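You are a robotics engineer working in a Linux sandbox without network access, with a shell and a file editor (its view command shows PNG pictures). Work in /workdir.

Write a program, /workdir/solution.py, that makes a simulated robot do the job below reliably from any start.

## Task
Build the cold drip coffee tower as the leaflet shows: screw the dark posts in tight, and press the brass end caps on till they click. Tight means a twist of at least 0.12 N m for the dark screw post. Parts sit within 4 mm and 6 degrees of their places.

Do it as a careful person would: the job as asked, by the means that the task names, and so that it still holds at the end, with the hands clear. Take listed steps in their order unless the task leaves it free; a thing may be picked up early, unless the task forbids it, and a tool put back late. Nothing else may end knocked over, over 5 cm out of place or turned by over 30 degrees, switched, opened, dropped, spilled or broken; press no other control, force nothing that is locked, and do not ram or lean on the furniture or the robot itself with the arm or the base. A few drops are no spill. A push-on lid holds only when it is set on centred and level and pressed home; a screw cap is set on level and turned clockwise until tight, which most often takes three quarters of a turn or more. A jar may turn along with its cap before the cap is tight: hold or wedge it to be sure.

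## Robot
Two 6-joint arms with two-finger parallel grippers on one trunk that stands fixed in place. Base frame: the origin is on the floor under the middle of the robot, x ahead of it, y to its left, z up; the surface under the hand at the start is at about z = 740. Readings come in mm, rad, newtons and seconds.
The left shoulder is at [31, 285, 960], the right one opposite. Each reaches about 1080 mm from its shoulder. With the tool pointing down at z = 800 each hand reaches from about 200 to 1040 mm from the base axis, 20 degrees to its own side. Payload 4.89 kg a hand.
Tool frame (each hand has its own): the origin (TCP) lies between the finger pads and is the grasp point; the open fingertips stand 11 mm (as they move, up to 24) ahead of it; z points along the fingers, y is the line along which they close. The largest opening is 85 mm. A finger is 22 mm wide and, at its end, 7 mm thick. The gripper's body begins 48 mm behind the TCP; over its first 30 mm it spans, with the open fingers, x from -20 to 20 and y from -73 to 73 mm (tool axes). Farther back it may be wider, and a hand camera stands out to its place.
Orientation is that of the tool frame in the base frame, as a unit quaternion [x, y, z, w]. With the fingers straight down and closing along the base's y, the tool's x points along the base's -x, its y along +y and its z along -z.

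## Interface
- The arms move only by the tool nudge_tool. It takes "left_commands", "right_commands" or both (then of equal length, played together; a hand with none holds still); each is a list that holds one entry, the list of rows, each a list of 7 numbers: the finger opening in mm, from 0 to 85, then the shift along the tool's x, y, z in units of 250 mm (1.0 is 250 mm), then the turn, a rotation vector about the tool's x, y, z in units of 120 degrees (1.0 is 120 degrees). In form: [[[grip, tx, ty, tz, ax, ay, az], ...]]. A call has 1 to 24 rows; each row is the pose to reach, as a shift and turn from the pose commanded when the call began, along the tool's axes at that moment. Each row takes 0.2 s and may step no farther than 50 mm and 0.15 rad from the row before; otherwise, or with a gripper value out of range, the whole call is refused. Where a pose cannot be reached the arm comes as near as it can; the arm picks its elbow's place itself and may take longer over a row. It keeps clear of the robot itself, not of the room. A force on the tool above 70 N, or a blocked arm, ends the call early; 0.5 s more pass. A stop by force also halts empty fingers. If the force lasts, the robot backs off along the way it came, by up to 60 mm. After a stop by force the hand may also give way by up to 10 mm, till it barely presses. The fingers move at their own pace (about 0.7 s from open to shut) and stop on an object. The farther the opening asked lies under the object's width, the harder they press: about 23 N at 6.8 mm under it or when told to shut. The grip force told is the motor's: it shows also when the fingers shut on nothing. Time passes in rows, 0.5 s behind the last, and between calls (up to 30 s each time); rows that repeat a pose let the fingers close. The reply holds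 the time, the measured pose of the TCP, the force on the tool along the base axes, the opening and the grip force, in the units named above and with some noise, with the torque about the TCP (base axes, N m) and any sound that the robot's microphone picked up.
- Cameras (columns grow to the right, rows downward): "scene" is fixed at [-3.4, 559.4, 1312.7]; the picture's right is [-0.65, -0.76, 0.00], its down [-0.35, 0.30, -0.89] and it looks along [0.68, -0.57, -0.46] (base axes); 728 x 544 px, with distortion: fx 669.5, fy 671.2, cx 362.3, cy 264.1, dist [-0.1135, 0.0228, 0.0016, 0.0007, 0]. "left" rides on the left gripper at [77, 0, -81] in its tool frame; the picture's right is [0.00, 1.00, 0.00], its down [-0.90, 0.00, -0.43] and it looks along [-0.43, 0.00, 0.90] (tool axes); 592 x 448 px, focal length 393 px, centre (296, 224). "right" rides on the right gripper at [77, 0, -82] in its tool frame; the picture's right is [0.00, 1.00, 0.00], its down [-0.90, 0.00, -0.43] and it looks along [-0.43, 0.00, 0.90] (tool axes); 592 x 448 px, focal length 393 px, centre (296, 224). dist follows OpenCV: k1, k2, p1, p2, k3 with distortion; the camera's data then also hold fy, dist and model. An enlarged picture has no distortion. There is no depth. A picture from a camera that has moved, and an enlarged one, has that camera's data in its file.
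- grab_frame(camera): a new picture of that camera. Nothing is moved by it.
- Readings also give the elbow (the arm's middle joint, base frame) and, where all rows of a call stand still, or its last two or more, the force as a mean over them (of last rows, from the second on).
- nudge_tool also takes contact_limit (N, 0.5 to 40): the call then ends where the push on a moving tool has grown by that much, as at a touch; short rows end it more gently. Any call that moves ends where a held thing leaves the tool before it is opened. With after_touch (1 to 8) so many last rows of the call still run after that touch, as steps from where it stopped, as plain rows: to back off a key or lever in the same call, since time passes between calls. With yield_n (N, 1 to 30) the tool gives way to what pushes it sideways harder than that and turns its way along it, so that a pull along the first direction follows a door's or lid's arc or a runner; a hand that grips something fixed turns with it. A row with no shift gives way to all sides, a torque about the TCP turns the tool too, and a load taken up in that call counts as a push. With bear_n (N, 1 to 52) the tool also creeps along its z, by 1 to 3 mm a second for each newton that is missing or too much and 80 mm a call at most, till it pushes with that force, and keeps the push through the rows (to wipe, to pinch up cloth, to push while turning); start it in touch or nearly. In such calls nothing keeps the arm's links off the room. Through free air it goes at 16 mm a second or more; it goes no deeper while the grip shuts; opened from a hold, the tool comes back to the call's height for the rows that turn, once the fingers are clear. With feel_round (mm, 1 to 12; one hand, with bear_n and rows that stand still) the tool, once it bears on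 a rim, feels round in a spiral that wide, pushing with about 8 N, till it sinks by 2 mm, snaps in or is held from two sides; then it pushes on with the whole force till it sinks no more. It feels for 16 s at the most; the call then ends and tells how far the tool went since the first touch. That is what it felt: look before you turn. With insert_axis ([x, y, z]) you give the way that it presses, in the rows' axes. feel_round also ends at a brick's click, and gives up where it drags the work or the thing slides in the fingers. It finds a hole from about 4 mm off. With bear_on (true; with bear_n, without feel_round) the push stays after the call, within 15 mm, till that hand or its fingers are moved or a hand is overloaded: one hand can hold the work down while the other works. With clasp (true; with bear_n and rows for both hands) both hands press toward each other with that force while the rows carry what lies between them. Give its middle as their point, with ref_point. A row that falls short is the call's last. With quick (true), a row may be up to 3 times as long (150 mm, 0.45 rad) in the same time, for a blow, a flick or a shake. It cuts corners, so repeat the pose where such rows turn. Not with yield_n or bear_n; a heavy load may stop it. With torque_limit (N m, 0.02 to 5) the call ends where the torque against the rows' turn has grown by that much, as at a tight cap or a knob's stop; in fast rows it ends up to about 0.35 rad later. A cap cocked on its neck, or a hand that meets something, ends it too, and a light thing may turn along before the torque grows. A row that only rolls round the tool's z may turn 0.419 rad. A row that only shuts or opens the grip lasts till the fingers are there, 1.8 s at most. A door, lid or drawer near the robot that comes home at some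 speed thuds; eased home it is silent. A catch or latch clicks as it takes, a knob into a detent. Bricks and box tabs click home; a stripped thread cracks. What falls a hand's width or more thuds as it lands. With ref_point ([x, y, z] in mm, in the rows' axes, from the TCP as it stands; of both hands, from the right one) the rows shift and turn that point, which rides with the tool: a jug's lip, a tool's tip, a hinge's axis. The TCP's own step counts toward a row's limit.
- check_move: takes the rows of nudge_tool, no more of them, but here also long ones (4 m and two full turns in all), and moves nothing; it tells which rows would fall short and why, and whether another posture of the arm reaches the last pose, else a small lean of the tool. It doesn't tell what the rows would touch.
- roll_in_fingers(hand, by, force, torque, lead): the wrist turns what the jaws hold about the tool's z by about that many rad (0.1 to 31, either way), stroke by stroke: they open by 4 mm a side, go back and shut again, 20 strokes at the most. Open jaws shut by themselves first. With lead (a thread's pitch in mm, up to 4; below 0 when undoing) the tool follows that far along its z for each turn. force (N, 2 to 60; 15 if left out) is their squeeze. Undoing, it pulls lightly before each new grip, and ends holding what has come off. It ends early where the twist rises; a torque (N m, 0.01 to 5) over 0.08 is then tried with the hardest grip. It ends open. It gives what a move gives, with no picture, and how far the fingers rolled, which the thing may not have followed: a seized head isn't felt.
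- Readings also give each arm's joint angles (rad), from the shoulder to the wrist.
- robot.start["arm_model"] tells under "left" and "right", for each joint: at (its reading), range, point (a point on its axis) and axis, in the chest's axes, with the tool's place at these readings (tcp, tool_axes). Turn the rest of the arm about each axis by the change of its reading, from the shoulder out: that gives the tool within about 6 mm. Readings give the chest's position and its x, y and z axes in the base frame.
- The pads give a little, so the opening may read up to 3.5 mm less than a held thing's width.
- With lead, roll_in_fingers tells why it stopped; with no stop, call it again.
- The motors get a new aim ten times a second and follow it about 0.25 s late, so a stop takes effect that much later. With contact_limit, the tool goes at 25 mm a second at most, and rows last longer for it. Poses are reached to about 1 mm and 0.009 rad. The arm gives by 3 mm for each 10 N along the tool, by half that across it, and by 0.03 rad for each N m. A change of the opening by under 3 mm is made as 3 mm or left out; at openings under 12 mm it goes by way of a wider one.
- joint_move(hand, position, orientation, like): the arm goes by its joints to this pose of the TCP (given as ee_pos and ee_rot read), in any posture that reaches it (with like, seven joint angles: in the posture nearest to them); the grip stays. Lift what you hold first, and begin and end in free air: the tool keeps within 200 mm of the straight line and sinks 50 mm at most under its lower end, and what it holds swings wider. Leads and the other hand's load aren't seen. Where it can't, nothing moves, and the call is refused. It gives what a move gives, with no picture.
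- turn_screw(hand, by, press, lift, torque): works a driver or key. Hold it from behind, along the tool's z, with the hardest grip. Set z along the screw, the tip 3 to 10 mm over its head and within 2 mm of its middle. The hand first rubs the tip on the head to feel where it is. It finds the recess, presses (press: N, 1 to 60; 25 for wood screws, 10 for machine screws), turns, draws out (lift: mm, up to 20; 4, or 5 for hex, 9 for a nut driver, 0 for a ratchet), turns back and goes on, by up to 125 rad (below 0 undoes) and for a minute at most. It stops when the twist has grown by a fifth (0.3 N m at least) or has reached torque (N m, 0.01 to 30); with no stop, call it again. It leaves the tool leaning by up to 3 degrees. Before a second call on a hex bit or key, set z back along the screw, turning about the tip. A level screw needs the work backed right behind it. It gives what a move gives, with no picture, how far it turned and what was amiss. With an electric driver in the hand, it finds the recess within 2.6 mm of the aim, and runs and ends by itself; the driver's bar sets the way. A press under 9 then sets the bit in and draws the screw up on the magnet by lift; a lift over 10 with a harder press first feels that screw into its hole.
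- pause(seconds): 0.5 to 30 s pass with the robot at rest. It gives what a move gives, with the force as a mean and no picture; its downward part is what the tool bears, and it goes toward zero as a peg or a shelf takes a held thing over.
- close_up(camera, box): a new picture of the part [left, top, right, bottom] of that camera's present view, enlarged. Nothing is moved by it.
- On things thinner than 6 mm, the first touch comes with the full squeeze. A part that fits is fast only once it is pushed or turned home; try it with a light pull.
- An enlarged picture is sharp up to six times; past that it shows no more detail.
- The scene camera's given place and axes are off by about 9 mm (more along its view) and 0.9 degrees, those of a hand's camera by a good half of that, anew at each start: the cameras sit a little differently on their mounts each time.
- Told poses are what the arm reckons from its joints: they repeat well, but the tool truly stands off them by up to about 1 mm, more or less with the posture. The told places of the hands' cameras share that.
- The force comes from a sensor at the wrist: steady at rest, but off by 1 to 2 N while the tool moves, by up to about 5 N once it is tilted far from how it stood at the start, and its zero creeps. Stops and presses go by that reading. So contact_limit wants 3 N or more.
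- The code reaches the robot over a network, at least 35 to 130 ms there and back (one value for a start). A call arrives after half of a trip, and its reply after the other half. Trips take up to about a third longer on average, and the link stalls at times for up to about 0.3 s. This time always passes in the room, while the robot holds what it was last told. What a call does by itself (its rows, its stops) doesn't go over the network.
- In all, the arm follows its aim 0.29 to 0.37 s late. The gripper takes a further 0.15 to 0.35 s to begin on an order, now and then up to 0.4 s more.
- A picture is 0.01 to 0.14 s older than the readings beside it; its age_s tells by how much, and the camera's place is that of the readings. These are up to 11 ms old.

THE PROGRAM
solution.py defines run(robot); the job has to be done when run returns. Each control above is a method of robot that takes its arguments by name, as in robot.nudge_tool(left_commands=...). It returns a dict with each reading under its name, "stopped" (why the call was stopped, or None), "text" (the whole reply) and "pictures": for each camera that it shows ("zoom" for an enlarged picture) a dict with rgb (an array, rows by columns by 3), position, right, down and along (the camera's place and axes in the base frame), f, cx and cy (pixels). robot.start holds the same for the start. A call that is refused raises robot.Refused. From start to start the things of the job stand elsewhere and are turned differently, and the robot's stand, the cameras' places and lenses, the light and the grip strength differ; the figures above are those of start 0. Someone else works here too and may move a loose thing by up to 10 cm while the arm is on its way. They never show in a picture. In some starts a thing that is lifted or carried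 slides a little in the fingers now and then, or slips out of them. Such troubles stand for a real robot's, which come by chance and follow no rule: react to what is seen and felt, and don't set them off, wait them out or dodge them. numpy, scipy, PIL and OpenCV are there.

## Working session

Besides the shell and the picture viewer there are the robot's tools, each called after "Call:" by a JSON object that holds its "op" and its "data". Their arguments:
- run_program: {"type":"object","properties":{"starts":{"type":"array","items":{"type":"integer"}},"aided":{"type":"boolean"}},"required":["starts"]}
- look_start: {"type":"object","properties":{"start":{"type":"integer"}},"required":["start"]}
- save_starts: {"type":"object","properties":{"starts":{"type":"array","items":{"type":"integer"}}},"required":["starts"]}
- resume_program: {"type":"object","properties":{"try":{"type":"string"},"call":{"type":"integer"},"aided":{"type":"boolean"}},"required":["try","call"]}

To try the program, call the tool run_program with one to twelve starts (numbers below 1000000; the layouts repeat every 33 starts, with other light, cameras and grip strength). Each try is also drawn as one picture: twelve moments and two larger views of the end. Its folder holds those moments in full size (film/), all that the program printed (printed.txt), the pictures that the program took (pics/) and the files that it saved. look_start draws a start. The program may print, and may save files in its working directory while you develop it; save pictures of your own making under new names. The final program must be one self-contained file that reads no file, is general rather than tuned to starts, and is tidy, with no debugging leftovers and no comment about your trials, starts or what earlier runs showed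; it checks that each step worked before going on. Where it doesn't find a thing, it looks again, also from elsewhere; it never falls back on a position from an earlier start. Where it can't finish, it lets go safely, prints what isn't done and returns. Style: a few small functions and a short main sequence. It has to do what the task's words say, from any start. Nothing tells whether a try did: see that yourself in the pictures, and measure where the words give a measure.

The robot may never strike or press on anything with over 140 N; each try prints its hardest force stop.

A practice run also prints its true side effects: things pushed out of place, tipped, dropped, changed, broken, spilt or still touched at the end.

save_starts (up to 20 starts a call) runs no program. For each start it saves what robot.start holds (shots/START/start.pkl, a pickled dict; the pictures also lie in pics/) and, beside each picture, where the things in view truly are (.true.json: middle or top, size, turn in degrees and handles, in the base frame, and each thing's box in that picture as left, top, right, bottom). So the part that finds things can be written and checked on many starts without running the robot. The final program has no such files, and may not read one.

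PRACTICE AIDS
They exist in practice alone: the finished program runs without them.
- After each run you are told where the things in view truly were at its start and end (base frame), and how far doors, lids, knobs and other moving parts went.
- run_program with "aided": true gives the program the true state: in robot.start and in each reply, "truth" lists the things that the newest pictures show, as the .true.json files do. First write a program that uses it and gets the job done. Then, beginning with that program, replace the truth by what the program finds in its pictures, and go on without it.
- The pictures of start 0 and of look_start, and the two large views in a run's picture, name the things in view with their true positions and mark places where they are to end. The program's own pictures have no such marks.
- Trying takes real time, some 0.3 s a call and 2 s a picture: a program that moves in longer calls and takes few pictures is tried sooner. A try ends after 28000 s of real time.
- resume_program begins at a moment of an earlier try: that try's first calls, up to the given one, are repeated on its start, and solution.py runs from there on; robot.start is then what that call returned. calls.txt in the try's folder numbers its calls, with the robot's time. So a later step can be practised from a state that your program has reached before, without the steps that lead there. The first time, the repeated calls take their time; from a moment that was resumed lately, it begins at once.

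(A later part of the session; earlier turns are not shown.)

Call:
{"op": "run_program", "data": {"starts": [300,305,310,315,320,325,330,335,340,345,350,355]}}

```text
start 300: the program ran to its end; ended at 2122 s after 777 calls; force stops 0; side effects: none; picture: runs/035_start300/film.png
truly, at the start (base frame, mm): drip tower base middle [829.0, -83.0, 750.0], turned -164.0 degrees; pale long post middle [893.0, 277.0, 838.0], turned -81.0 degrees; pale long post middle [901.0, 222.0, 838.0], turned -81.0 degrees; pale long post middle [910.0, 167.0, 838.0], turned -81.0 degrees; pale long post middle [919.0, 111.0, 838.0], turned -81.0 degrees; tower plate middle [638.0, 57.0, 759.0], turned -88.0 degrees; tower plate middle [647.0, -342.0, 759.0], turned -113.0 degrees; coffee carafe middle [835.0, -576.0, 778.0], turned 154.0 degrees; glass funnel middle [943.0, 12.0, 783.0], turned -169.0 degrees; coffee basket middle [829.0, -479.0, 775.0], turned 80.0 degrees; drip screen middle [715.0, -558.0, 751.0], turned -63.0 degrees; water globe middle [846.0, -368.0, 811.0], turned -119.0 degrees; globe lid middle [621.0, -509.0, 757.0], turned -69.0 degrees; dark screw post middle [833.0, 268.0, 821.0], turned -81.0 degrees; brass end cap middle [571.0, 268.0, 752.0], turned -100.0 degrees; dark screw post middle [842.0, 213.0, 821.0], turned -81.0 degrees
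truly, at the end (base frame, mm): drip tower base middle [828.0, -84.0, 750.0], turned -164.0 degrees; pale long post middle [884.0, -21.0, 954.0], turned -104.0 degrees; pale long post middle [771.0, -148.0, 954.0], turned -103.0 degrees; pale long post middle [746.0, -61.0, 954.0], turned -103.0 degrees; pale long post middle [909.0, -107.0, 954.0], turned -89.0 degrees; tower plate middle [827.0, -84.0, 870.0], turned -164.0 degrees; tower plate middle [828.0, -85.0, 1015.0], turned -164.0 degrees; coffee carafe middle [827.0, -84.0, 794.0], turned -175.0 degrees; glass funnel middle [828.0, -83.0, 888.0], turned 102.0 degrees; coffee basket middle [828.0, -83.0, 914.0], turned 96.0 degrees; drip screen middle [827.0, -83.0, 951.0], turned 13.0 degrees; water globe middle [828.0, -86.0, 1043.0], turned -104.0 degrees; globe lid middle [828.0, -85.0, 1116.0], turned -41.0 degrees; dark screw post middle [746.0, -61.0, 821.0], turned -98.0 degrees; brass end cap middle [771.0, -148.0, 1033.0], turned -124.0 degrees; dark screw post middle [771.0, -147.0, 821.0], turned -99.0 degrees
The tower is built.

start 305: the program ran to its end; ended at 2713 s after 1038 calls; force stops 0; side effects: none; picture: runs/035_start305/film.png
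truly, at the start (base frame, mm): drip tower base middle [788.0, 21.0, 750.0], turned -16.0 degrees; pale long post middle [882.0, 340.0, 838.0], turned -84.0 degrees; pale long post middle [888.0, 284.0, 838.0], turned -84.0 degrees; pale long post middle [893.0, 228.0, 838.0], turned -84.0 degrees; pale long post middle [899.0, 173.0, 838.0], turned -84.0 degrees; tower plate middle [635.0, 229.0, 759.0], turned -87.0 degrees; tower plate middle [628.0, -199.0, 759.0], turned -88.0 degrees; coffee carafe middle [905.0, -424.0, 778.0], turned -19.0 degrees; glass funnel middle [751.0, -184.0, 770.0], turned 101.0 degrees; coffee basket middle [787.0, -378.0, 775.0], turned 98.0 degrees; drip screen middle [943.0, -258.0, 751.0], turned -57.0 degrees; water globe middle [825.0, -267.0, 811.0], turned -90.0 degrees; globe lid middle [616.0, -452.0, 757.0], turned 171.0 degrees; dark screw post middle [822.0, 334.0, 821.0], turned -84.0 degrees; brass end cap middle [616.0, 387.0, 752.0], turned -114.0 degrees; dark screw post middle [828.0, 278.0, 821.0], turned -84.0 degrees
truly, at the end (base frame, mm): drip tower base middle [787.0, 17.0, 750.0], turned -20.0 degrees; pale long post middle [869.0, 35.0, 954.0], turned -110.0 degrees; pale long post middle [839.0, -50.0, 954.0], turned -101.0 degrees; pale long post middle [734.0, 83.0, 954.0], turned -95.0 degrees; pale long post middle [704.0, -1.0, 954.0], turned -94.0 degrees; tower plate middle [787.0, 16.0, 1015.0], turned -20.0 degrees; tower plate middle [786.0, 17.0, 870.0], turned -20.0 degrees; coffee carafe middle [787.0, 19.0, 794.0], turned 48.0 degrees; glass funnel middle [787.0, 18.0, 888.0], turned -163.0 degrees; coffee basket middle [788.0, 18.0, 914.0], turned 137.0 degrees; drip screen middle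 [787.0, 18.0, 951.0], turned -31.0 degrees; water globe middle [786.0, 17.0, 1043.0], turned -65.0 degrees; globe lid middle [787.0, 18.0, 1116.0], turned -145.0 degrees; dark screw post middle [704.0, -1.0, 821.0], turned -105.0 degrees; brass end cap middle [839.0, -50.0, 1033.0], turned -154.0 degrees; dark screw post middle [734.0, 84.0, 821.0], turned -104.0 degrees
Trouble: the part slipped out of the fingers.
Trouble: the part slipped out of the fingers.
Trouble: the part slipped out of the fingers.
Trouble: the part slipped out of the fingers.
The tower is built.

start 310: the program ran to its end; ended at 2195 s after 774 calls; force stops 0; side effects: none; picture: runs/035_start310/film.png
truly, at the start (base frame, mm): drip tower base middle [796.0, -3.0, 750.0], turned 154.0 degrees; pale long post middle [840.0, 336.0, 838.0], turned -89.0 degrees; pale long post middle [841.0, 280.0, 838.0], turned -89.0 degrees; pale long post middle [842.0, 224.0, 838.0], turned -89.0 degrees; pale long post middle [843.0, 168.0, 838.0], turned -89.0 degrees; tower plate middle [662.0, 223.0, 759.0], turned -92.0 degrees; tower plate middle [590.0, -219.0, 759.0], turned -92.0 degrees; coffee carafe middle [726.0, -500.0, 778.0], turned 70.0 degrees; glass funnel middle [906.0, 39.0, 783.0], turned 6.0 degrees; coffee basket middle [876.0, -298.0, 775.0], turned 30.0 degrees; drip screen middle [651.0, -412.0, 751.0], turned -105.0 degrees; water globe middle [773.0, -306.0, 811.0], turned -89.0 degrees; globe lid middle [622.0, -533.0, 757.0], turned 90.0 degrees; dark screw post middle [780.0, 335.0, 821.0], turned -89.0 degrees; brass end cap middle [521.0, 301.0, 752.0], turned -88.0 degrees; dark screw post middle [781.0, 279.0, 821.0], turned -89.0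 degrees
truly, at the end (base frame, mm): drip tower base middle [798.0, -5.0, 750.0], turned 149.0 degrees; pale long post middle [883.0, -3.0, 954.0], turned -106.0 degrees; pale long post middle [837.0, -80.0, 954.0], turned -106.0 degrees; pale long post middle [713.0, -7.0, 954.0], turned -106.0 degrees; pale long post middle [759.0, 71.0, 954.0], turned -91.0 degrees; tower plate middle [798.0, -4.0, 1015.0], turned -31.0 degrees; tower plate middle [798.0, -4.0, 870.0], turned -31.0 degrees; coffee carafe middle [798.0, -4.0, 794.0], turned 130.0 degrees; glass funnel middle [798.0, -4.0, 888.0], turned 45.0 degrees; coffee basket middle [798.0, -5.0, 914.0], turned 44.0 degrees; drip screen middle [799.0, -5.0, 951.0], turned -61.0 degrees; water globe middle [797.0, -4.0, 1043.0], turned -60.0 degrees; globe lid middle [798.0, -4.0, 1116.0], turned 134.0 degrees; dark screw post middle [713.0, -7.0, 821.0], turned -115.0 degrees; brass end cap middle [837.0, -80.0, 1033.0], turned -120.0 degrees; dark screw post middle [759.0, 71.0, 821.0], turned -87.0 degrees
The tower is built.

start 315: the program ran to its end; ended at 2030 s after 710 calls; force stops 0; side effects: none; picture: runs/035_start315/film.png
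truly, at the start (base frame, mm): drip tower base middle [665.0, -84.0, 750.0], turned 3.0 degrees; pale long post middle [896.0, 223.0, 838.0], turned -110.0 degrees; pale long post middle [877.0, 171.0, 838.0], turned -110.0 degrees; pale long post middle [858.0, 118.0, 838.0], turned -110.0 degrees; pale long post middle [839.0, 65.0, 838.0], turned -110.0 degrees; tower plate middle [633.0, 122.0, 759.0], turned -100.0 degrees; tower plate middle [637.0, -285.0, 759.0], turned -92.0 degrees; coffee carafe middle [931.0, -253.0, 778.0], turned 76.0 degrees; glass funnel middle [794.0, -35.0, 783.0], turned 77.0 degrees; coffee basket middle [595.0, -493.0, 775.0], turned 173.0 degrees; drip screen middle [742.0, -290.0, 751.0], turned -103.0 degrees; water globe middle [825.0, -317.0, 811.0], turned -90.0 degrees; globe lid middle [803.0, -460.0, 757.0], turned 66.0 degrees; dark screw post middle [840.0, 244.0, 821.0], turned -110.0 degrees; brass end cap middle [745.0, 353.0, 752.0], turned -93.0 degrees; dark screw post middle [821.0, 191.0, 821.0], turned -110.0 degrees
truly, at the end (base frame, mm): drip tower base middle [667.0, -81.0, 750.0], turned 4.0 degrees; pale long post middle [592.0, -41.0, 954.0], turned -132.0 degrees; pale long post middle [598.0, -131.0, 954.0], turned -132.0 degrees; pale long post middle [736.0, -32.0, 954.0], turned -116.0 degrees; pale long post middle [741.0, -121.0, 954.0], turned -117.0 degrees; tower plate middle [666.0, -81.0, 870.0], turned -177.0 degrees; tower plate middle [666.0, -81.0, 1015.0], turned 4.0 degrees; coffee carafe middle [665.0, -81.0, 794.0], turned 95.0 degrees; glass funnel middle [667.0, -81.0, 888.0], turned 80.0 degrees; coffee basket middle [668.0, -80.0, 914.0], turned -139.0 degrees; drip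 screen middle [667.0, -81.0, 951.0], turned -160.0 degrees; water globe middle [666.0, -81.0, 1043.0], turned -72.0 degrees; globe lid middle [667.0, -81.0, 1116.0], turned 99.0 degrees; dark screw post middle [592.0, -41.0, 821.0], turned -125.0 degrees; brass end cap middle [592.0, -41.0, 1033.0], turned -137.0 degrees; dark screw post middle [598.0, -131.0, 821.0], turned -120.0 degrees
The tower is built.

start 320: the program ran to its end; ended at 1960 s after 695 calls; force stops 0; side effects: none; picture: runs/035_start320/film.png
truly, at the start (base frame, mm): drip tower base middle [560.0, -54.0, 750.0], turned -89.0 degrees; pale long post middle [838.0, 170.0, 838.0], turned -127.0 degrees; pale long post middle [804.0, 125.0, 838.0], turned -127.0 degrees; pale long post middle [770.0, 81.0, 838.0], turned -127.0 degrees; pale long post middle [736.0, 36.0, 838.0], turned -127.0 degrees; tower plate middle [545.0, 169.0, 759.0], turned -88.0 degrees; tower plate middle [586.0, -264.0, 759.0], turned -85.0 degrees; coffee carafe middle [674.0, -552.0, 778.0], turned -145.0 degrees; glass funnel middle [797.0, -103.0, 783.0], turned 21.0 degrees; coffee basket middle [578.0, -423.0, 775.0], turned 169.0 degrees; drip screen middle [556.0, -578.0, 751.0], turned -55.0 degrees; water globe middle [809.0, -468.0, 803.0], turned 156.0 degrees; globe lid middle [484.0, -420.0, 757.0], turned 177.0 degrees; dark screw post middle [790.0, 206.0, 821.0], turned -127.0 degrees; brass end cap middle [497.0, 352.0, 752.0], turned -112.0 degrees; dark screw post middle [756.0, 162.0, 821.0], turned -127.0 degrees
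truly, at the end (base frame, mm): drip tower base middle [561.0, -52.0, 750.0], turned -89.0 degrees; pale long post middle [605.0, 20.0, 954.0], turned -149.0 degrees; pale long post middle [515.0, 19.0, 954.0], turned -149.0 degrees; pale long post middle [517.0, -125.0, 954.0], turned -142.0 degrees; pale long post middle [607.0, -124.0, 954.0], turned -134.0 degrees; tower plate middle [561.0, -52.0, 1015.0], turned -89.0 degrees; tower plate middle [561.0, -52.0, 870.0], turned -89.0 degrees; coffee carafe middle [561.0, -52.0, 794.0], turned -99.0 degrees; glass funnel middle [560.0, -51.0, 888.0], turned 37.0 degrees; coffee basket middle [562.0, -52.0, 914.0], turned -145.0 degrees; drip screen middle [561.0, -52.0, 951.0], turned 6.0 degrees; water globe middle [560.0, -52.0, 1043.0], turned -173.0 degrees; globe lid middle [560.0, -53.0, 1116.0], turned -137.0 degrees; dark screw post middle [515.0, 19.0, 821.0], turned -110.0 degrees; brass end cap middle [517.0, -125.0, 1033.0], turned -160.0 degrees; dark screw post middle [517.0, -125.0, 821.0], turned -148.0 degrees
The tower is built.

start 325: the program ran to its end; ended at 2502 s after 950 calls; force stops 0; side effects: none; picture: runs/035_start325/film.png
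truly, at the start (base frame, mm): drip tower base middle [708.0, 24.0, 750.0], turned 175.0 degrees; pale long post middle [881.0, 374.0, 838.0], turned -101.0 degrees; pale long post middle [870.0, 319.0, 838.0], turned -101.0 degrees; pale long post middle [860.0, 264.0, 838.0], turned -101.0 degrees; pale long post middle [849.0, 209.0, 838.0], turned -101.0 degrees; tower plate middle [624.0, 232.0, 759.0], turned -85.0 degrees; tower plate middle [621.0, -187.0, 759.0], turned -97.0 degrees; coffee carafe middle [736.0, -462.0, 778.0], turned -114.0 degrees; glass funnel middle [929.0, -36.0, 783.0], turned -89.0 degrees; coffee basket middle [617.0, -542.0, 775.0], turned -86.0 degrees; drip screen middle [736.0, -262.0, 751.0], turned -165.0 degrees; water globe middle [855.0, -400.0, 803.0], turned -162.0 degrees; globe lid middle [579.0, -350.0, 757.0], turned -150.0 degrees; dark screw post middle [822.0, 386.0, 821.0], turned -101.0 degrees; brass end cap middle [629.0, 383.0, 752.0], turned -88.0 degrees; dark screw post middle [811.0, 331.0, 821.0], turned -101.0 degrees
truly, at the end (base frame, mm): drip tower base middle [708.0, 23.0, 750.0], turned 175.0 degrees; pale long post middle [641.0, 74.0, 954.0], turned -125.0 degrees; pale long post middle [632.0, -15.0, 954.0], turned -126.0 degrees; pale long post middle [776.0, -29.0, 954.0], turned -126.0 degrees; pale long post middle [784.0, 61.0, 954.0], turned -110.0 degrees; tower plate middle [708.0, 23.0, 1015.0], turned -6.0 degrees; tower plate middle [708.0, 22.0, 870.0], turned -6.0 degrees; coffee carafe middle [708.0, 23.0, 794.0], turned -75.0 degrees; glass funnel middle [707.0, 22.0, 888.0], turned -79.0 degrees; coffee basket middle [708.0, 22.0, 914.0], turned -30.0 degrees; drip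 screen middle [709.0, 23.0, 951.0], turned -145.0 degrees; water globe middle [708.0, 23.0, 1043.0], turned -124.0 degrees; globe lid middle [708.0, 23.0, 1116.0], turned -135.0 degrees; dark screw post middle [632.0, -15.0, 821.0], turned -120.0 degrees; brass end cap middle [776.0, -29.0, 1033.0], turned -124.0 degrees; dark screw post middle [640.0, 74.0, 821.0], turned -125.0 degrees
Trouble: the part slipped out of the fingers.
Trouble: the lid does not go into its place.
The tower is built.

start 330: the program ran to its end; ended at 1982 s after 718 calls; force stops 0; side effects: none; picture: runs/035_start330/film.png
truly, at the start (base frame, mm): drip tower base middle [782.0, -123.0, 750.0], turned 1.0 degrees; pale long post middle [819.0, 208.0, 838.0], turned -96.0 degrees; pale long post middle [813.0, 152.0, 838.0], turned -96.0 degrees; pale long post middle [808.0, 96.0, 838.0], turned -96.0 degrees; pale long post middle [802.0, 40.0, 838.0], turned -96.0 degrees; tower plate middle [566.0, 25.0, 759.0], turned -86.0 degrees; tower plate middle [586.0, -366.0, 759.0], turned -92.0 degrees; coffee carafe middle [884.0, -474.0, 778.0], turned -44.0 degrees; glass funnel middle [700.0, -315.0, 770.0], turned -144.0 degrees; coffee basket middle [879.0, -312.0, 775.0], turned -7.0 degrees; drip screen middle [725.0, -562.0, 751.0], turned 158.0 degrees; water globe middle [776.0, -438.0, 811.0], turned -92.0 degrees; globe lid middle [633.0, -521.0, 757.0], turned 156.0 degrees; dark screw post middle [759.0, 213.0, 821.0], turned -96.0 degrees; brass end cap middle [706.0, 279.0, 752.0], turned -84.0 degrees; dark screw post middle [753.0, 158.0, 821.0], turned -96.0 degrees
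truly, at the end (base frame, mm): drip tower base middle [778.0, -118.0, 750.0], turned 1.0 degrees; pale long post middle [707.0, -165.0, 954.0], turned -103.0 degrees; pale long post middle [705.0, -75.0, 954.0], turned -117.0 degrees; pale long post middle [849.0, -72.0, 954.0], turned -104.0 degrees; pale long post middle [851.0, -162.0, 954.0], turned -103.0 degrees; tower plate middle [778.0, -119.0, 870.0], turned -179.0 degrees; tower plate middle [778.0, -118.0, 1015.0], turned 2.0 degrees; coffee carafe middle [778.0, -118.0, 794.0], turned 17.0 degrees; glass funnel middle [778.0, -119.0, 888.0], turned -76.0 degrees; coffee basket middle [779.0, -118.0, 914.0], turned 9.0 degrees; drip screen middle [778.0, -118.0, 951.0], turned -170.0 degrees; water globe middle [778.0, -118.0, 1043.0], turned -74.0 degrees; globe lid middle [778.0, -118.0, 1116.0], turned -172.0 degrees; dark screw post middle [705.0, -75.0, 821.0], turned -118.0 degrees; brass end cap middle [705.0, -75.0, 1033.0], turned -106.0 degrees; dark screw post middle [707.0, -165.0, 821.0], turned -84.0 degrees
The tower is built.

start 335: the program ran to its end; ended at 2034 s after 706 calls; force stops 0; side effects: none; picture: runs/035_start335/film.png
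truly, at the start (base frame, mm): drip tower base middle [620.0, -24.0, 750.0], turned -6.0 degrees; pale long post middle [728.0, 307.0, 838.0], turned -70.0 degrees; pale long post middle [747.0, 255.0, 838.0], turned -70.0 degrees; pale long post middle [766.0, 202.0, 838.0], turned -70.0 degrees; pale long post middle [785.0, 149.0, 838.0], turned -70.0 degrees; tower plate middle [538.0, 238.0, 759.0], turned -87.0 degrees; tower plate middle [515.0, -223.0, 759.0], turned -93.0 degrees; coffee carafe middle [718.0, -479.0, 778.0], turned -7.0 degrees; glass funnel middle [477.0, -32.0, 783.0], turned 59.0 degrees; coffee basket middle [800.0, -307.0, 775.0], turned 52.0 degrees; drip screen middle [830.0, -187.0, 751.0], turned -44.0 degrees; water globe middle [690.0, -259.0, 811.0], turned -94.0 degrees; globe lid middle [551.0, -381.0, 757.0], turned -136.0 degrees; dark screw post middle [672.0, 287.0, 821.0], turned -70.0 degrees; brass end cap middle [588.0, 391.0, 752.0], turned -58.0 degrees; dark screw post middle [691.0, 234.0, 821.0], turned -70.0 degrees
truly, at the end (base frame, mm): drip tower base middle [616.0, -23.0, 750.0], turned -7.0 degrees; pale long post middle [550.0, 31.0, 954.0], turned -98.0 degrees; pale long post middle [681.0, -76.0, 954.0], turned -97.0 degrees; pale long post middle [538.0, -58.0, 954.0], turned -97.0 degrees; pale long post middle [692.0, 13.0, 954.0], turned -81.0 degrees; tower plate middle [615.0, -23.0, 1015.0], turned 173.0 degrees; tower plate middle [615.0, -23.0, 870.0], turned -7.0 degrees; coffee carafe middle [616.0, -23.0, 794.0], turned 31.0 degrees; glass funnel middle [616.0, -23.0, 888.0], turned 52.0 degrees; coffee basket middle [616.0, -22.0, 914.0], turned 74.0 degrees; drip screen middle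 [616.0, -23.0, 951.0], turned -22.0 degrees; water globe middle [616.0, -23.0, 1043.0], turned -67.0 degrees; globe lid middle [616.0, -23.0, 1116.0], turned -98.0 degrees; dark screw post middle [539.0, -58.0, 821.0], turned -62.0 degrees; brass end cap middle [681.0, -76.0, 1033.0], turned -97.0 degrees; dark screw post middle [550.0, 31.0, 821.0], turned -63.0 degrees
The tower is built.

start 340: the program ran to its end; ended at 2021 s after 758 calls; force stops 0; side effects: none; picture: runs/035_start340/film.png
truly, at the start (base frame, mm): drip tower base middle [836.0, -77.0, 750.0], turned 13.0 degrees; pale long post middle [885.0, 250.0, 838.0], turned -73.0 degrees; pale long post middle [901.0, 196.0, 838.0], turned -73.0 degrees; pale long post middle [917.0, 143.0, 838.0], turned -73.0 degrees; pale long post middle [934.0, 89.0, 838.0], turned -73.0 degrees; tower plate middle [632.0, 124.0, 759.0], turned -87.0 degrees; tower plate middle [618.0, -311.0, 759.0], turned -85.0 degrees; coffee carafe middle [937.0, -546.0, 778.0], turned -95.0 degrees; glass funnel middle [875.0, -186.0, 770.0], turned 99.0 degrees; coffee basket middle [612.0, -476.0, 775.0], turned -104.0 degrees; drip screen middle [853.0, -549.0, 751.0], turned -75.0 degrees; water globe middle [604.0, -93.0, 803.0], turned -74.0 degrees; globe lid middle [718.0, -523.0, 757.0], turned -120.0 degrees; dark screw post middle [827.0, 232.0, 821.0], turned -73.0 degrees; brass end cap middle [600.0, 274.0, 752.0], turned -66.0 degrees; dark screw post middle [844.0, 179.0, 821.0], turned -73.0 degrees
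truly, at the end (base frame, mm): drip tower base middle [832.0, -79.0, 750.0], turned 13.0 degrees; pale long post middle [892.0, -19.0, 954.0], turned -91.0 degrees; pale long post middle [771.0, -139.0, 954.0], turned -76.0 degrees; pale long post middle [751.0, -51.0, 954.0], turned -91.0 degrees; pale long post middle [911.0, -107.0, 954.0], turned -75.0 degrees; tower plate middle [831.0, -78.0, 870.0], turned -168.0 degrees; tower plate middle [831.0, -79.0, 1015.0], turned 13.0 degrees; coffee carafe middle [832.0, -78.0, 794.0], turned -66.0 degrees; glass funnel middle [832.0, -79.0, 888.0], turned 11.0 degrees; coffee basket middle [832.0, -79.0, 914.0], turned -77.0 degrees; drip screen middle [832.0, -79.0, 951.0], turned -47.0 degrees; globe lid middle [830.0, -79.0, 1116.0], turned -76.0 degrees; dark screw post middle [771.0, -139.0, 821.0], turned -31.0 degrees; brass end cap middle [771.0, -139.0, 1033.0], turned -96.0 degrees; dark screw post middle [751.0, -51.0, 821.0], turned -62.0 degrees; brass end cap middle [911.0, -107.0, 1033.0], turned -37.0 degrees
The tower is built.

start 345: the program ran to its end; ended at 2250 s after 846 calls; force stops 0; side effects: none; picture: runs/035_start345/film.png
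truly, at the start (base frame, mm): drip tower base middle [666.0, 5.0, 750.0], turned -13.0 degrees; pale long post middle [810.0, 332.0, 838.0], turned -65.0 degrees; pale long post middle [834.0, 282.0, 838.0], turned -65.0 degrees; pale long post middle [857.0, 231.0, 838.0], turned -65.0 degrees; pale long post middle [881.0, 180.0, 838.0], turned -65.0 degrees; tower plate middle [620.0, 215.0, 759.0], turned -83.0 degrees; tower plate middle [593.0, -214.0, 759.0], turned -90.0 degrees; coffee carafe middle [851.0, -468.0, 778.0], turned 62.0 degrees; glass funnel middle [482.0, 38.0, 767.0], turned -123.0 degrees; coffee basket middle [896.0, -207.0, 775.0], turned 63.0 degrees; drip screen middle [759.0, -378.0, 751.0], turned -61.0 degrees; water globe middle [895.0, 3.0, 803.0], turned 156.0 degrees; globe lid middle [653.0, -539.0, 757.0], turned 139.0 degrees; dark screw post middle [756.0, 307.0, 821.0], turned -65.0 degrees; brass end cap middle [586.0, 356.0, 752.0], turned -96.0 degrees; dark screw post middle [779.0, 256.0, 821.0], turned -65.0 degrees
truly, at the end (base frame, mm): drip tower base middle [661.0, 4.0, 750.0], turned -13.0 degrees; pale long post middle [580.0, -24.0, 954.0], turned -103.0 degrees; pale long post middle [601.0, 64.0, 954.0], turned -88.0 degrees; pale long post middle [742.0, 31.0, 954.0], turned -88.0 degrees; pale long post middle [721.0, -56.0, 954.0], turned -89.0 degrees; tower plate middle [661.0, 4.0, 1015.0], turned -13.0 degrees; tower plate middle [661.0, 4.0, 870.0], turned -13.0 degrees; coffee carafe middle [662.0, 4.0, 794.0], turned 110.0 degrees; glass funnel middle [662.0, 5.0, 888.0], turned 112.0 degrees; coffee basket middle [663.0, 5.0, 914.0], turned 112.0 degrees; drip screen middle [662.0,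 5.0, 951.0], turned -29.0 degrees; water globe middle [660.0, 5.0, 1043.0], turned 158.0 degrees; globe lid middle [661.0, 4.0, 1116.0], turned -175.0 degrees; dark screw post middle [741.0, 31.0, 821.0], turned -43.0 degrees; brass end cap middle [601.0, 64.0, 1033.0], turned -122.0 degrees; dark screw post middle [601.0, 64.0, 821.0], turned -52.0 degrees
Trouble: the part slipped out of the fingers.
Trouble: the plate has shifted in the fingers.
The tower is built.

start 350: the program ran to its end; ended at 2195 s after 798 calls; force stops 0; side effects: none; picture: runs/035_start350/film.png
truly, at the start (base frame, mm): drip tower base middle [689.0, -21.0, 750.0], turned 162.0 degrees; pale long post middle [908.0, 349.0, 838.0], turned -61.0 degrees; pale long post middle [935.0, 300.0, 838.0], turned -61.0 degrees; pale long post middle [962.0, 250.0, 838.0], turned -61.0 degrees; pale long post middle [988.0, 201.0, 838.0], turned -61.0 degrees; tower plate middle [698.0, 190.0, 759.0], turned -84.0 degrees; tower plate middle [624.0, -262.0, 759.0], turned -82.0 degrees; coffee carafe middle [930.0, -314.0, 778.0], turned 169.0 degrees; glass funnel middle [679.0, -23.0, 799.0], turned -50.0 degrees; coffee basket middle [859.0, -412.0, 775.0], turned 89.0 degrees; drip screen middle [697.0, -489.0, 751.0], turned 26.0 degrees; water globe middle [881.0, 42.0, 803.0], turned 42.0 degrees; globe lid middle [845.0, -523.0, 757.0], turned -143.0 degrees; dark screw post middle [855.0, 320.0, 821.0], turned -61.0 degrees; brass end cap middle [693.0, 408.0, 752.0], turned -93.0 degrees; dark screw post middle [882.0, 271.0, 821.0], turned -61.0 degrees
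truly, at the end (base frame, mm): drip tower base middle [688.0, -18.0, 750.0], turned 160.0 degrees; pale long post middle [771.0, -1.0, 954.0], turned -74.0 degrees; pale long post middle [740.0, -85.0, 954.0], turned -94.0 degrees; pale long post middle [636.0, 49.0, 954.0], turned -81.0 degrees; pale long post middle [605.0, -35.0, 954.0], turned -80.0 degrees; tower plate middle [688.0, -19.0, 1015.0], turned -20.0 degrees; tower plate middle [688.0, -19.0, 870.0], turned -20.0 degrees; coffee carafe middle [688.0, -19.0, 794.0], turned -151.0 degrees; glass funnel middle [687.0, -18.0, 888.0], turned -52.0 degrees; coffee basket middle [688.0, -18.0, 914.0], turned 113.0 degrees; drip screen middle [688.0, -18.0, 951.0], turned 66.0 degrees; water globe middle [689.0, -18.0, 1043.0], turned 36.0 degrees; globe lid middle [689.0, -19.0, 1116.0], turned -105.0 degrees; dark screw post middle [771.0, -1.0, 821.0], turned -29.0 degrees; brass end cap middle [636.0, 49.0, 1033.0], turned -127.0 degrees; dark screw post middle [740.0, -85.0, 821.0], turned -29.0 degrees
Trouble: the part slipped out of the fingers.
The tower is built.

start 355: the program ran to its end; ended at 2197 s after 847 calls; force stops 0; side effects: none; picture: runs/035_start355/film.png
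truly, at the start (base frame, mm): drip tower base middle [753.0, -171.0, 750.0], turned -163.0 degrees; pale long post middle [838.0, 150.0, 838.0], turned -80.0 degrees; pale long post middle [848.0, 95.0, 838.0], turned -80.0 degrees; pale long post middle [857.0, 39.0, 838.0], turned -80.0 degrees; pale long post middle [866.0, -16.0, 838.0], turned -80.0 degrees; tower plate middle [594.0, 64.0, 759.0], turned -94.0 degrees; tower plate middle [595.0, -415.0, 759.0], turned -96.0 degrees; coffee carafe middle [858.0, -650.0, 778.0], turned 25.0 degrees; glass funnel middle [588.0, -175.0, 783.0], turned 37.0 degrees; coffee basket middle [896.0, -436.0, 775.0], turned 1.0 degrees; drip screen middle [545.0, -562.0, 751.0], turned -89.0 degrees; water globe middle [793.0, -462.0, 811.0], turned -82.0 degrees; globe lid middle [662.0, -644.0, 757.0], turned 48.0 degrees; dark screw post middle [779.0, 140.0, 821.0], turned -80.0 degrees; brass end cap middle [583.0, 249.0, 752.0], turned -76.0 degrees; dark screw post middle [788.0, 84.0, 821.0], turned -80.0 degrees
truly, at the end (base frame, mm): drip tower base middle [755.0, -170.0, 750.0], turned -163.0 degrees; pale long post middle [698.0, -234.0, 954.0], turned -104.0 degrees; pale long post middle [672.0, -148.0, 954.0], turned -104.0 degrees; pale long post middle [811.0, -107.0, 954.0], turned -88.0 degrees; pale long post middle [836.0, -193.0, 954.0], turned -88.0 degrees; tower plate middle [754.0, -171.0, 870.0], turned -163.0 degrees; tower plate middle [754.0, -170.0, 1015.0], turned 17.0 degrees; coffee carafe middle [754.0, -169.0, 794.0], turned 56.0 degrees; glass funnel middle [754.0, -171.0, 888.0], turned 39.0 degrees; coffee basket middle [755.0, -171.0, 914.0], turned 17.0 degrees; drip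 screen middle [755.0, -171.0, 951.0], turned -46.0 degrees; water globe middle [754.0, -171.0, 1043.0], turned -60.0 degrees; globe lid middle [755.0, -172.0, 1116.0], turned 93.0 degrees; dark screw post middle [673.0, -148.0, 821.0], turned -69.0 degrees; brass end cap middle [811.0, -107.0, 1033.0], turned -112.0 degrees; dark screw post middle [699.0, -234.0, 821.0], turned -103.0 degrees
Trouble: the part slipped out of the fingers.
Trouble: the part slipped out of the fingers.
The tower is built.
```

```bash
cd /workdir; cp solution.py /tmp/final_035.py; cp -r dev /tmp/dev_035; ls runs/035_start340 runs/035_start340/film; cat truth.py | head -30
```

```text
runs/035_start340:
calls.txt
film
film.png
pics
printed.txt
solution.py

runs/035_start340/film:
00_0s.png
01_39s.png
02_122s.png
03_205s.png
04_329s.png
05_464s.png
06_708s.png
07_978s.png
08_1206s.png
09_1415s.png
10_1744s.png
11_2021s.png
import pickle,json,glob
def truth(i):
    T={}
    for f in glob.glob(f'shots/{i}/pics/*.true.json'):
        for t in json.load(open(f))['things']:
            T[(t['name'],tuple(t['centre']))]=t
    return [T[k] for k in sorted(T)]
```

View /workdir/runs/035_start340/film.png

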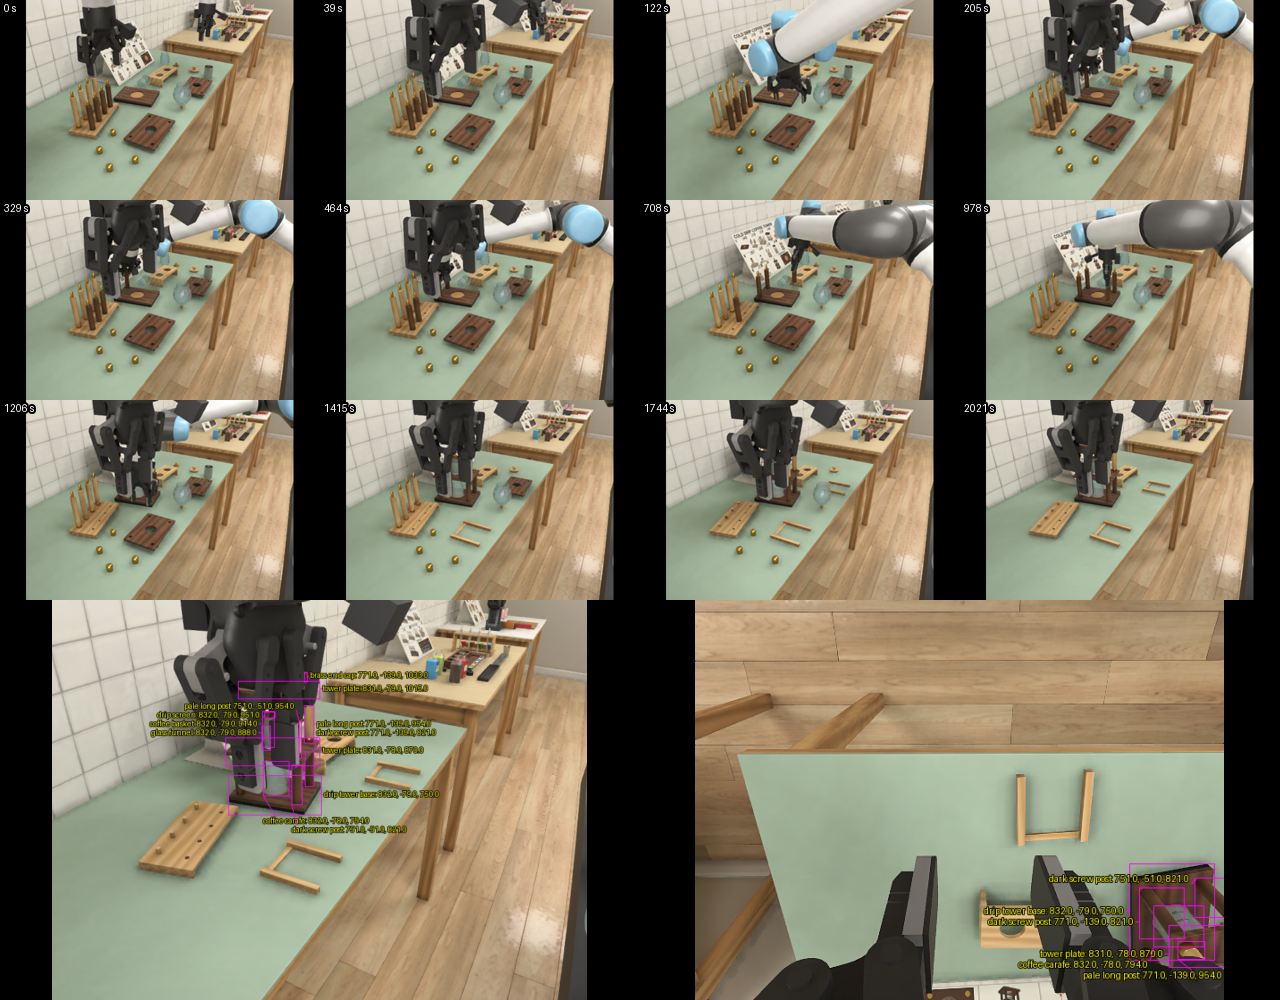

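```bash
cd /workdir; cat > dev/t_end.py <<'E'
import glob,os,sys,cv2,numpy as np
ims=[]
for run in sorted(glob.glob('runs/%s_*'%sys.argv[1])):
    F=sorted(glob.glob(run+'/pics/*.png'),key=lambda f:int(os.path.basename(f).split('_')[0]))
    im=cv2.resize(cv2.imread(F[-1]),(444,336)); cv2.putText(im,run[-8:],(5,18),0,.6,(0,255,255),2); ims.append(im)
while len(ims)%4: ims.append(ims[0]*0)
cv2.imwrite('pics/v.png',np.vstack([np.hstack(ims[k:k+4]) for k in range(0,len(ims),4)]))
E
python dev/t_end.py 035
```

```text
(no output)
```

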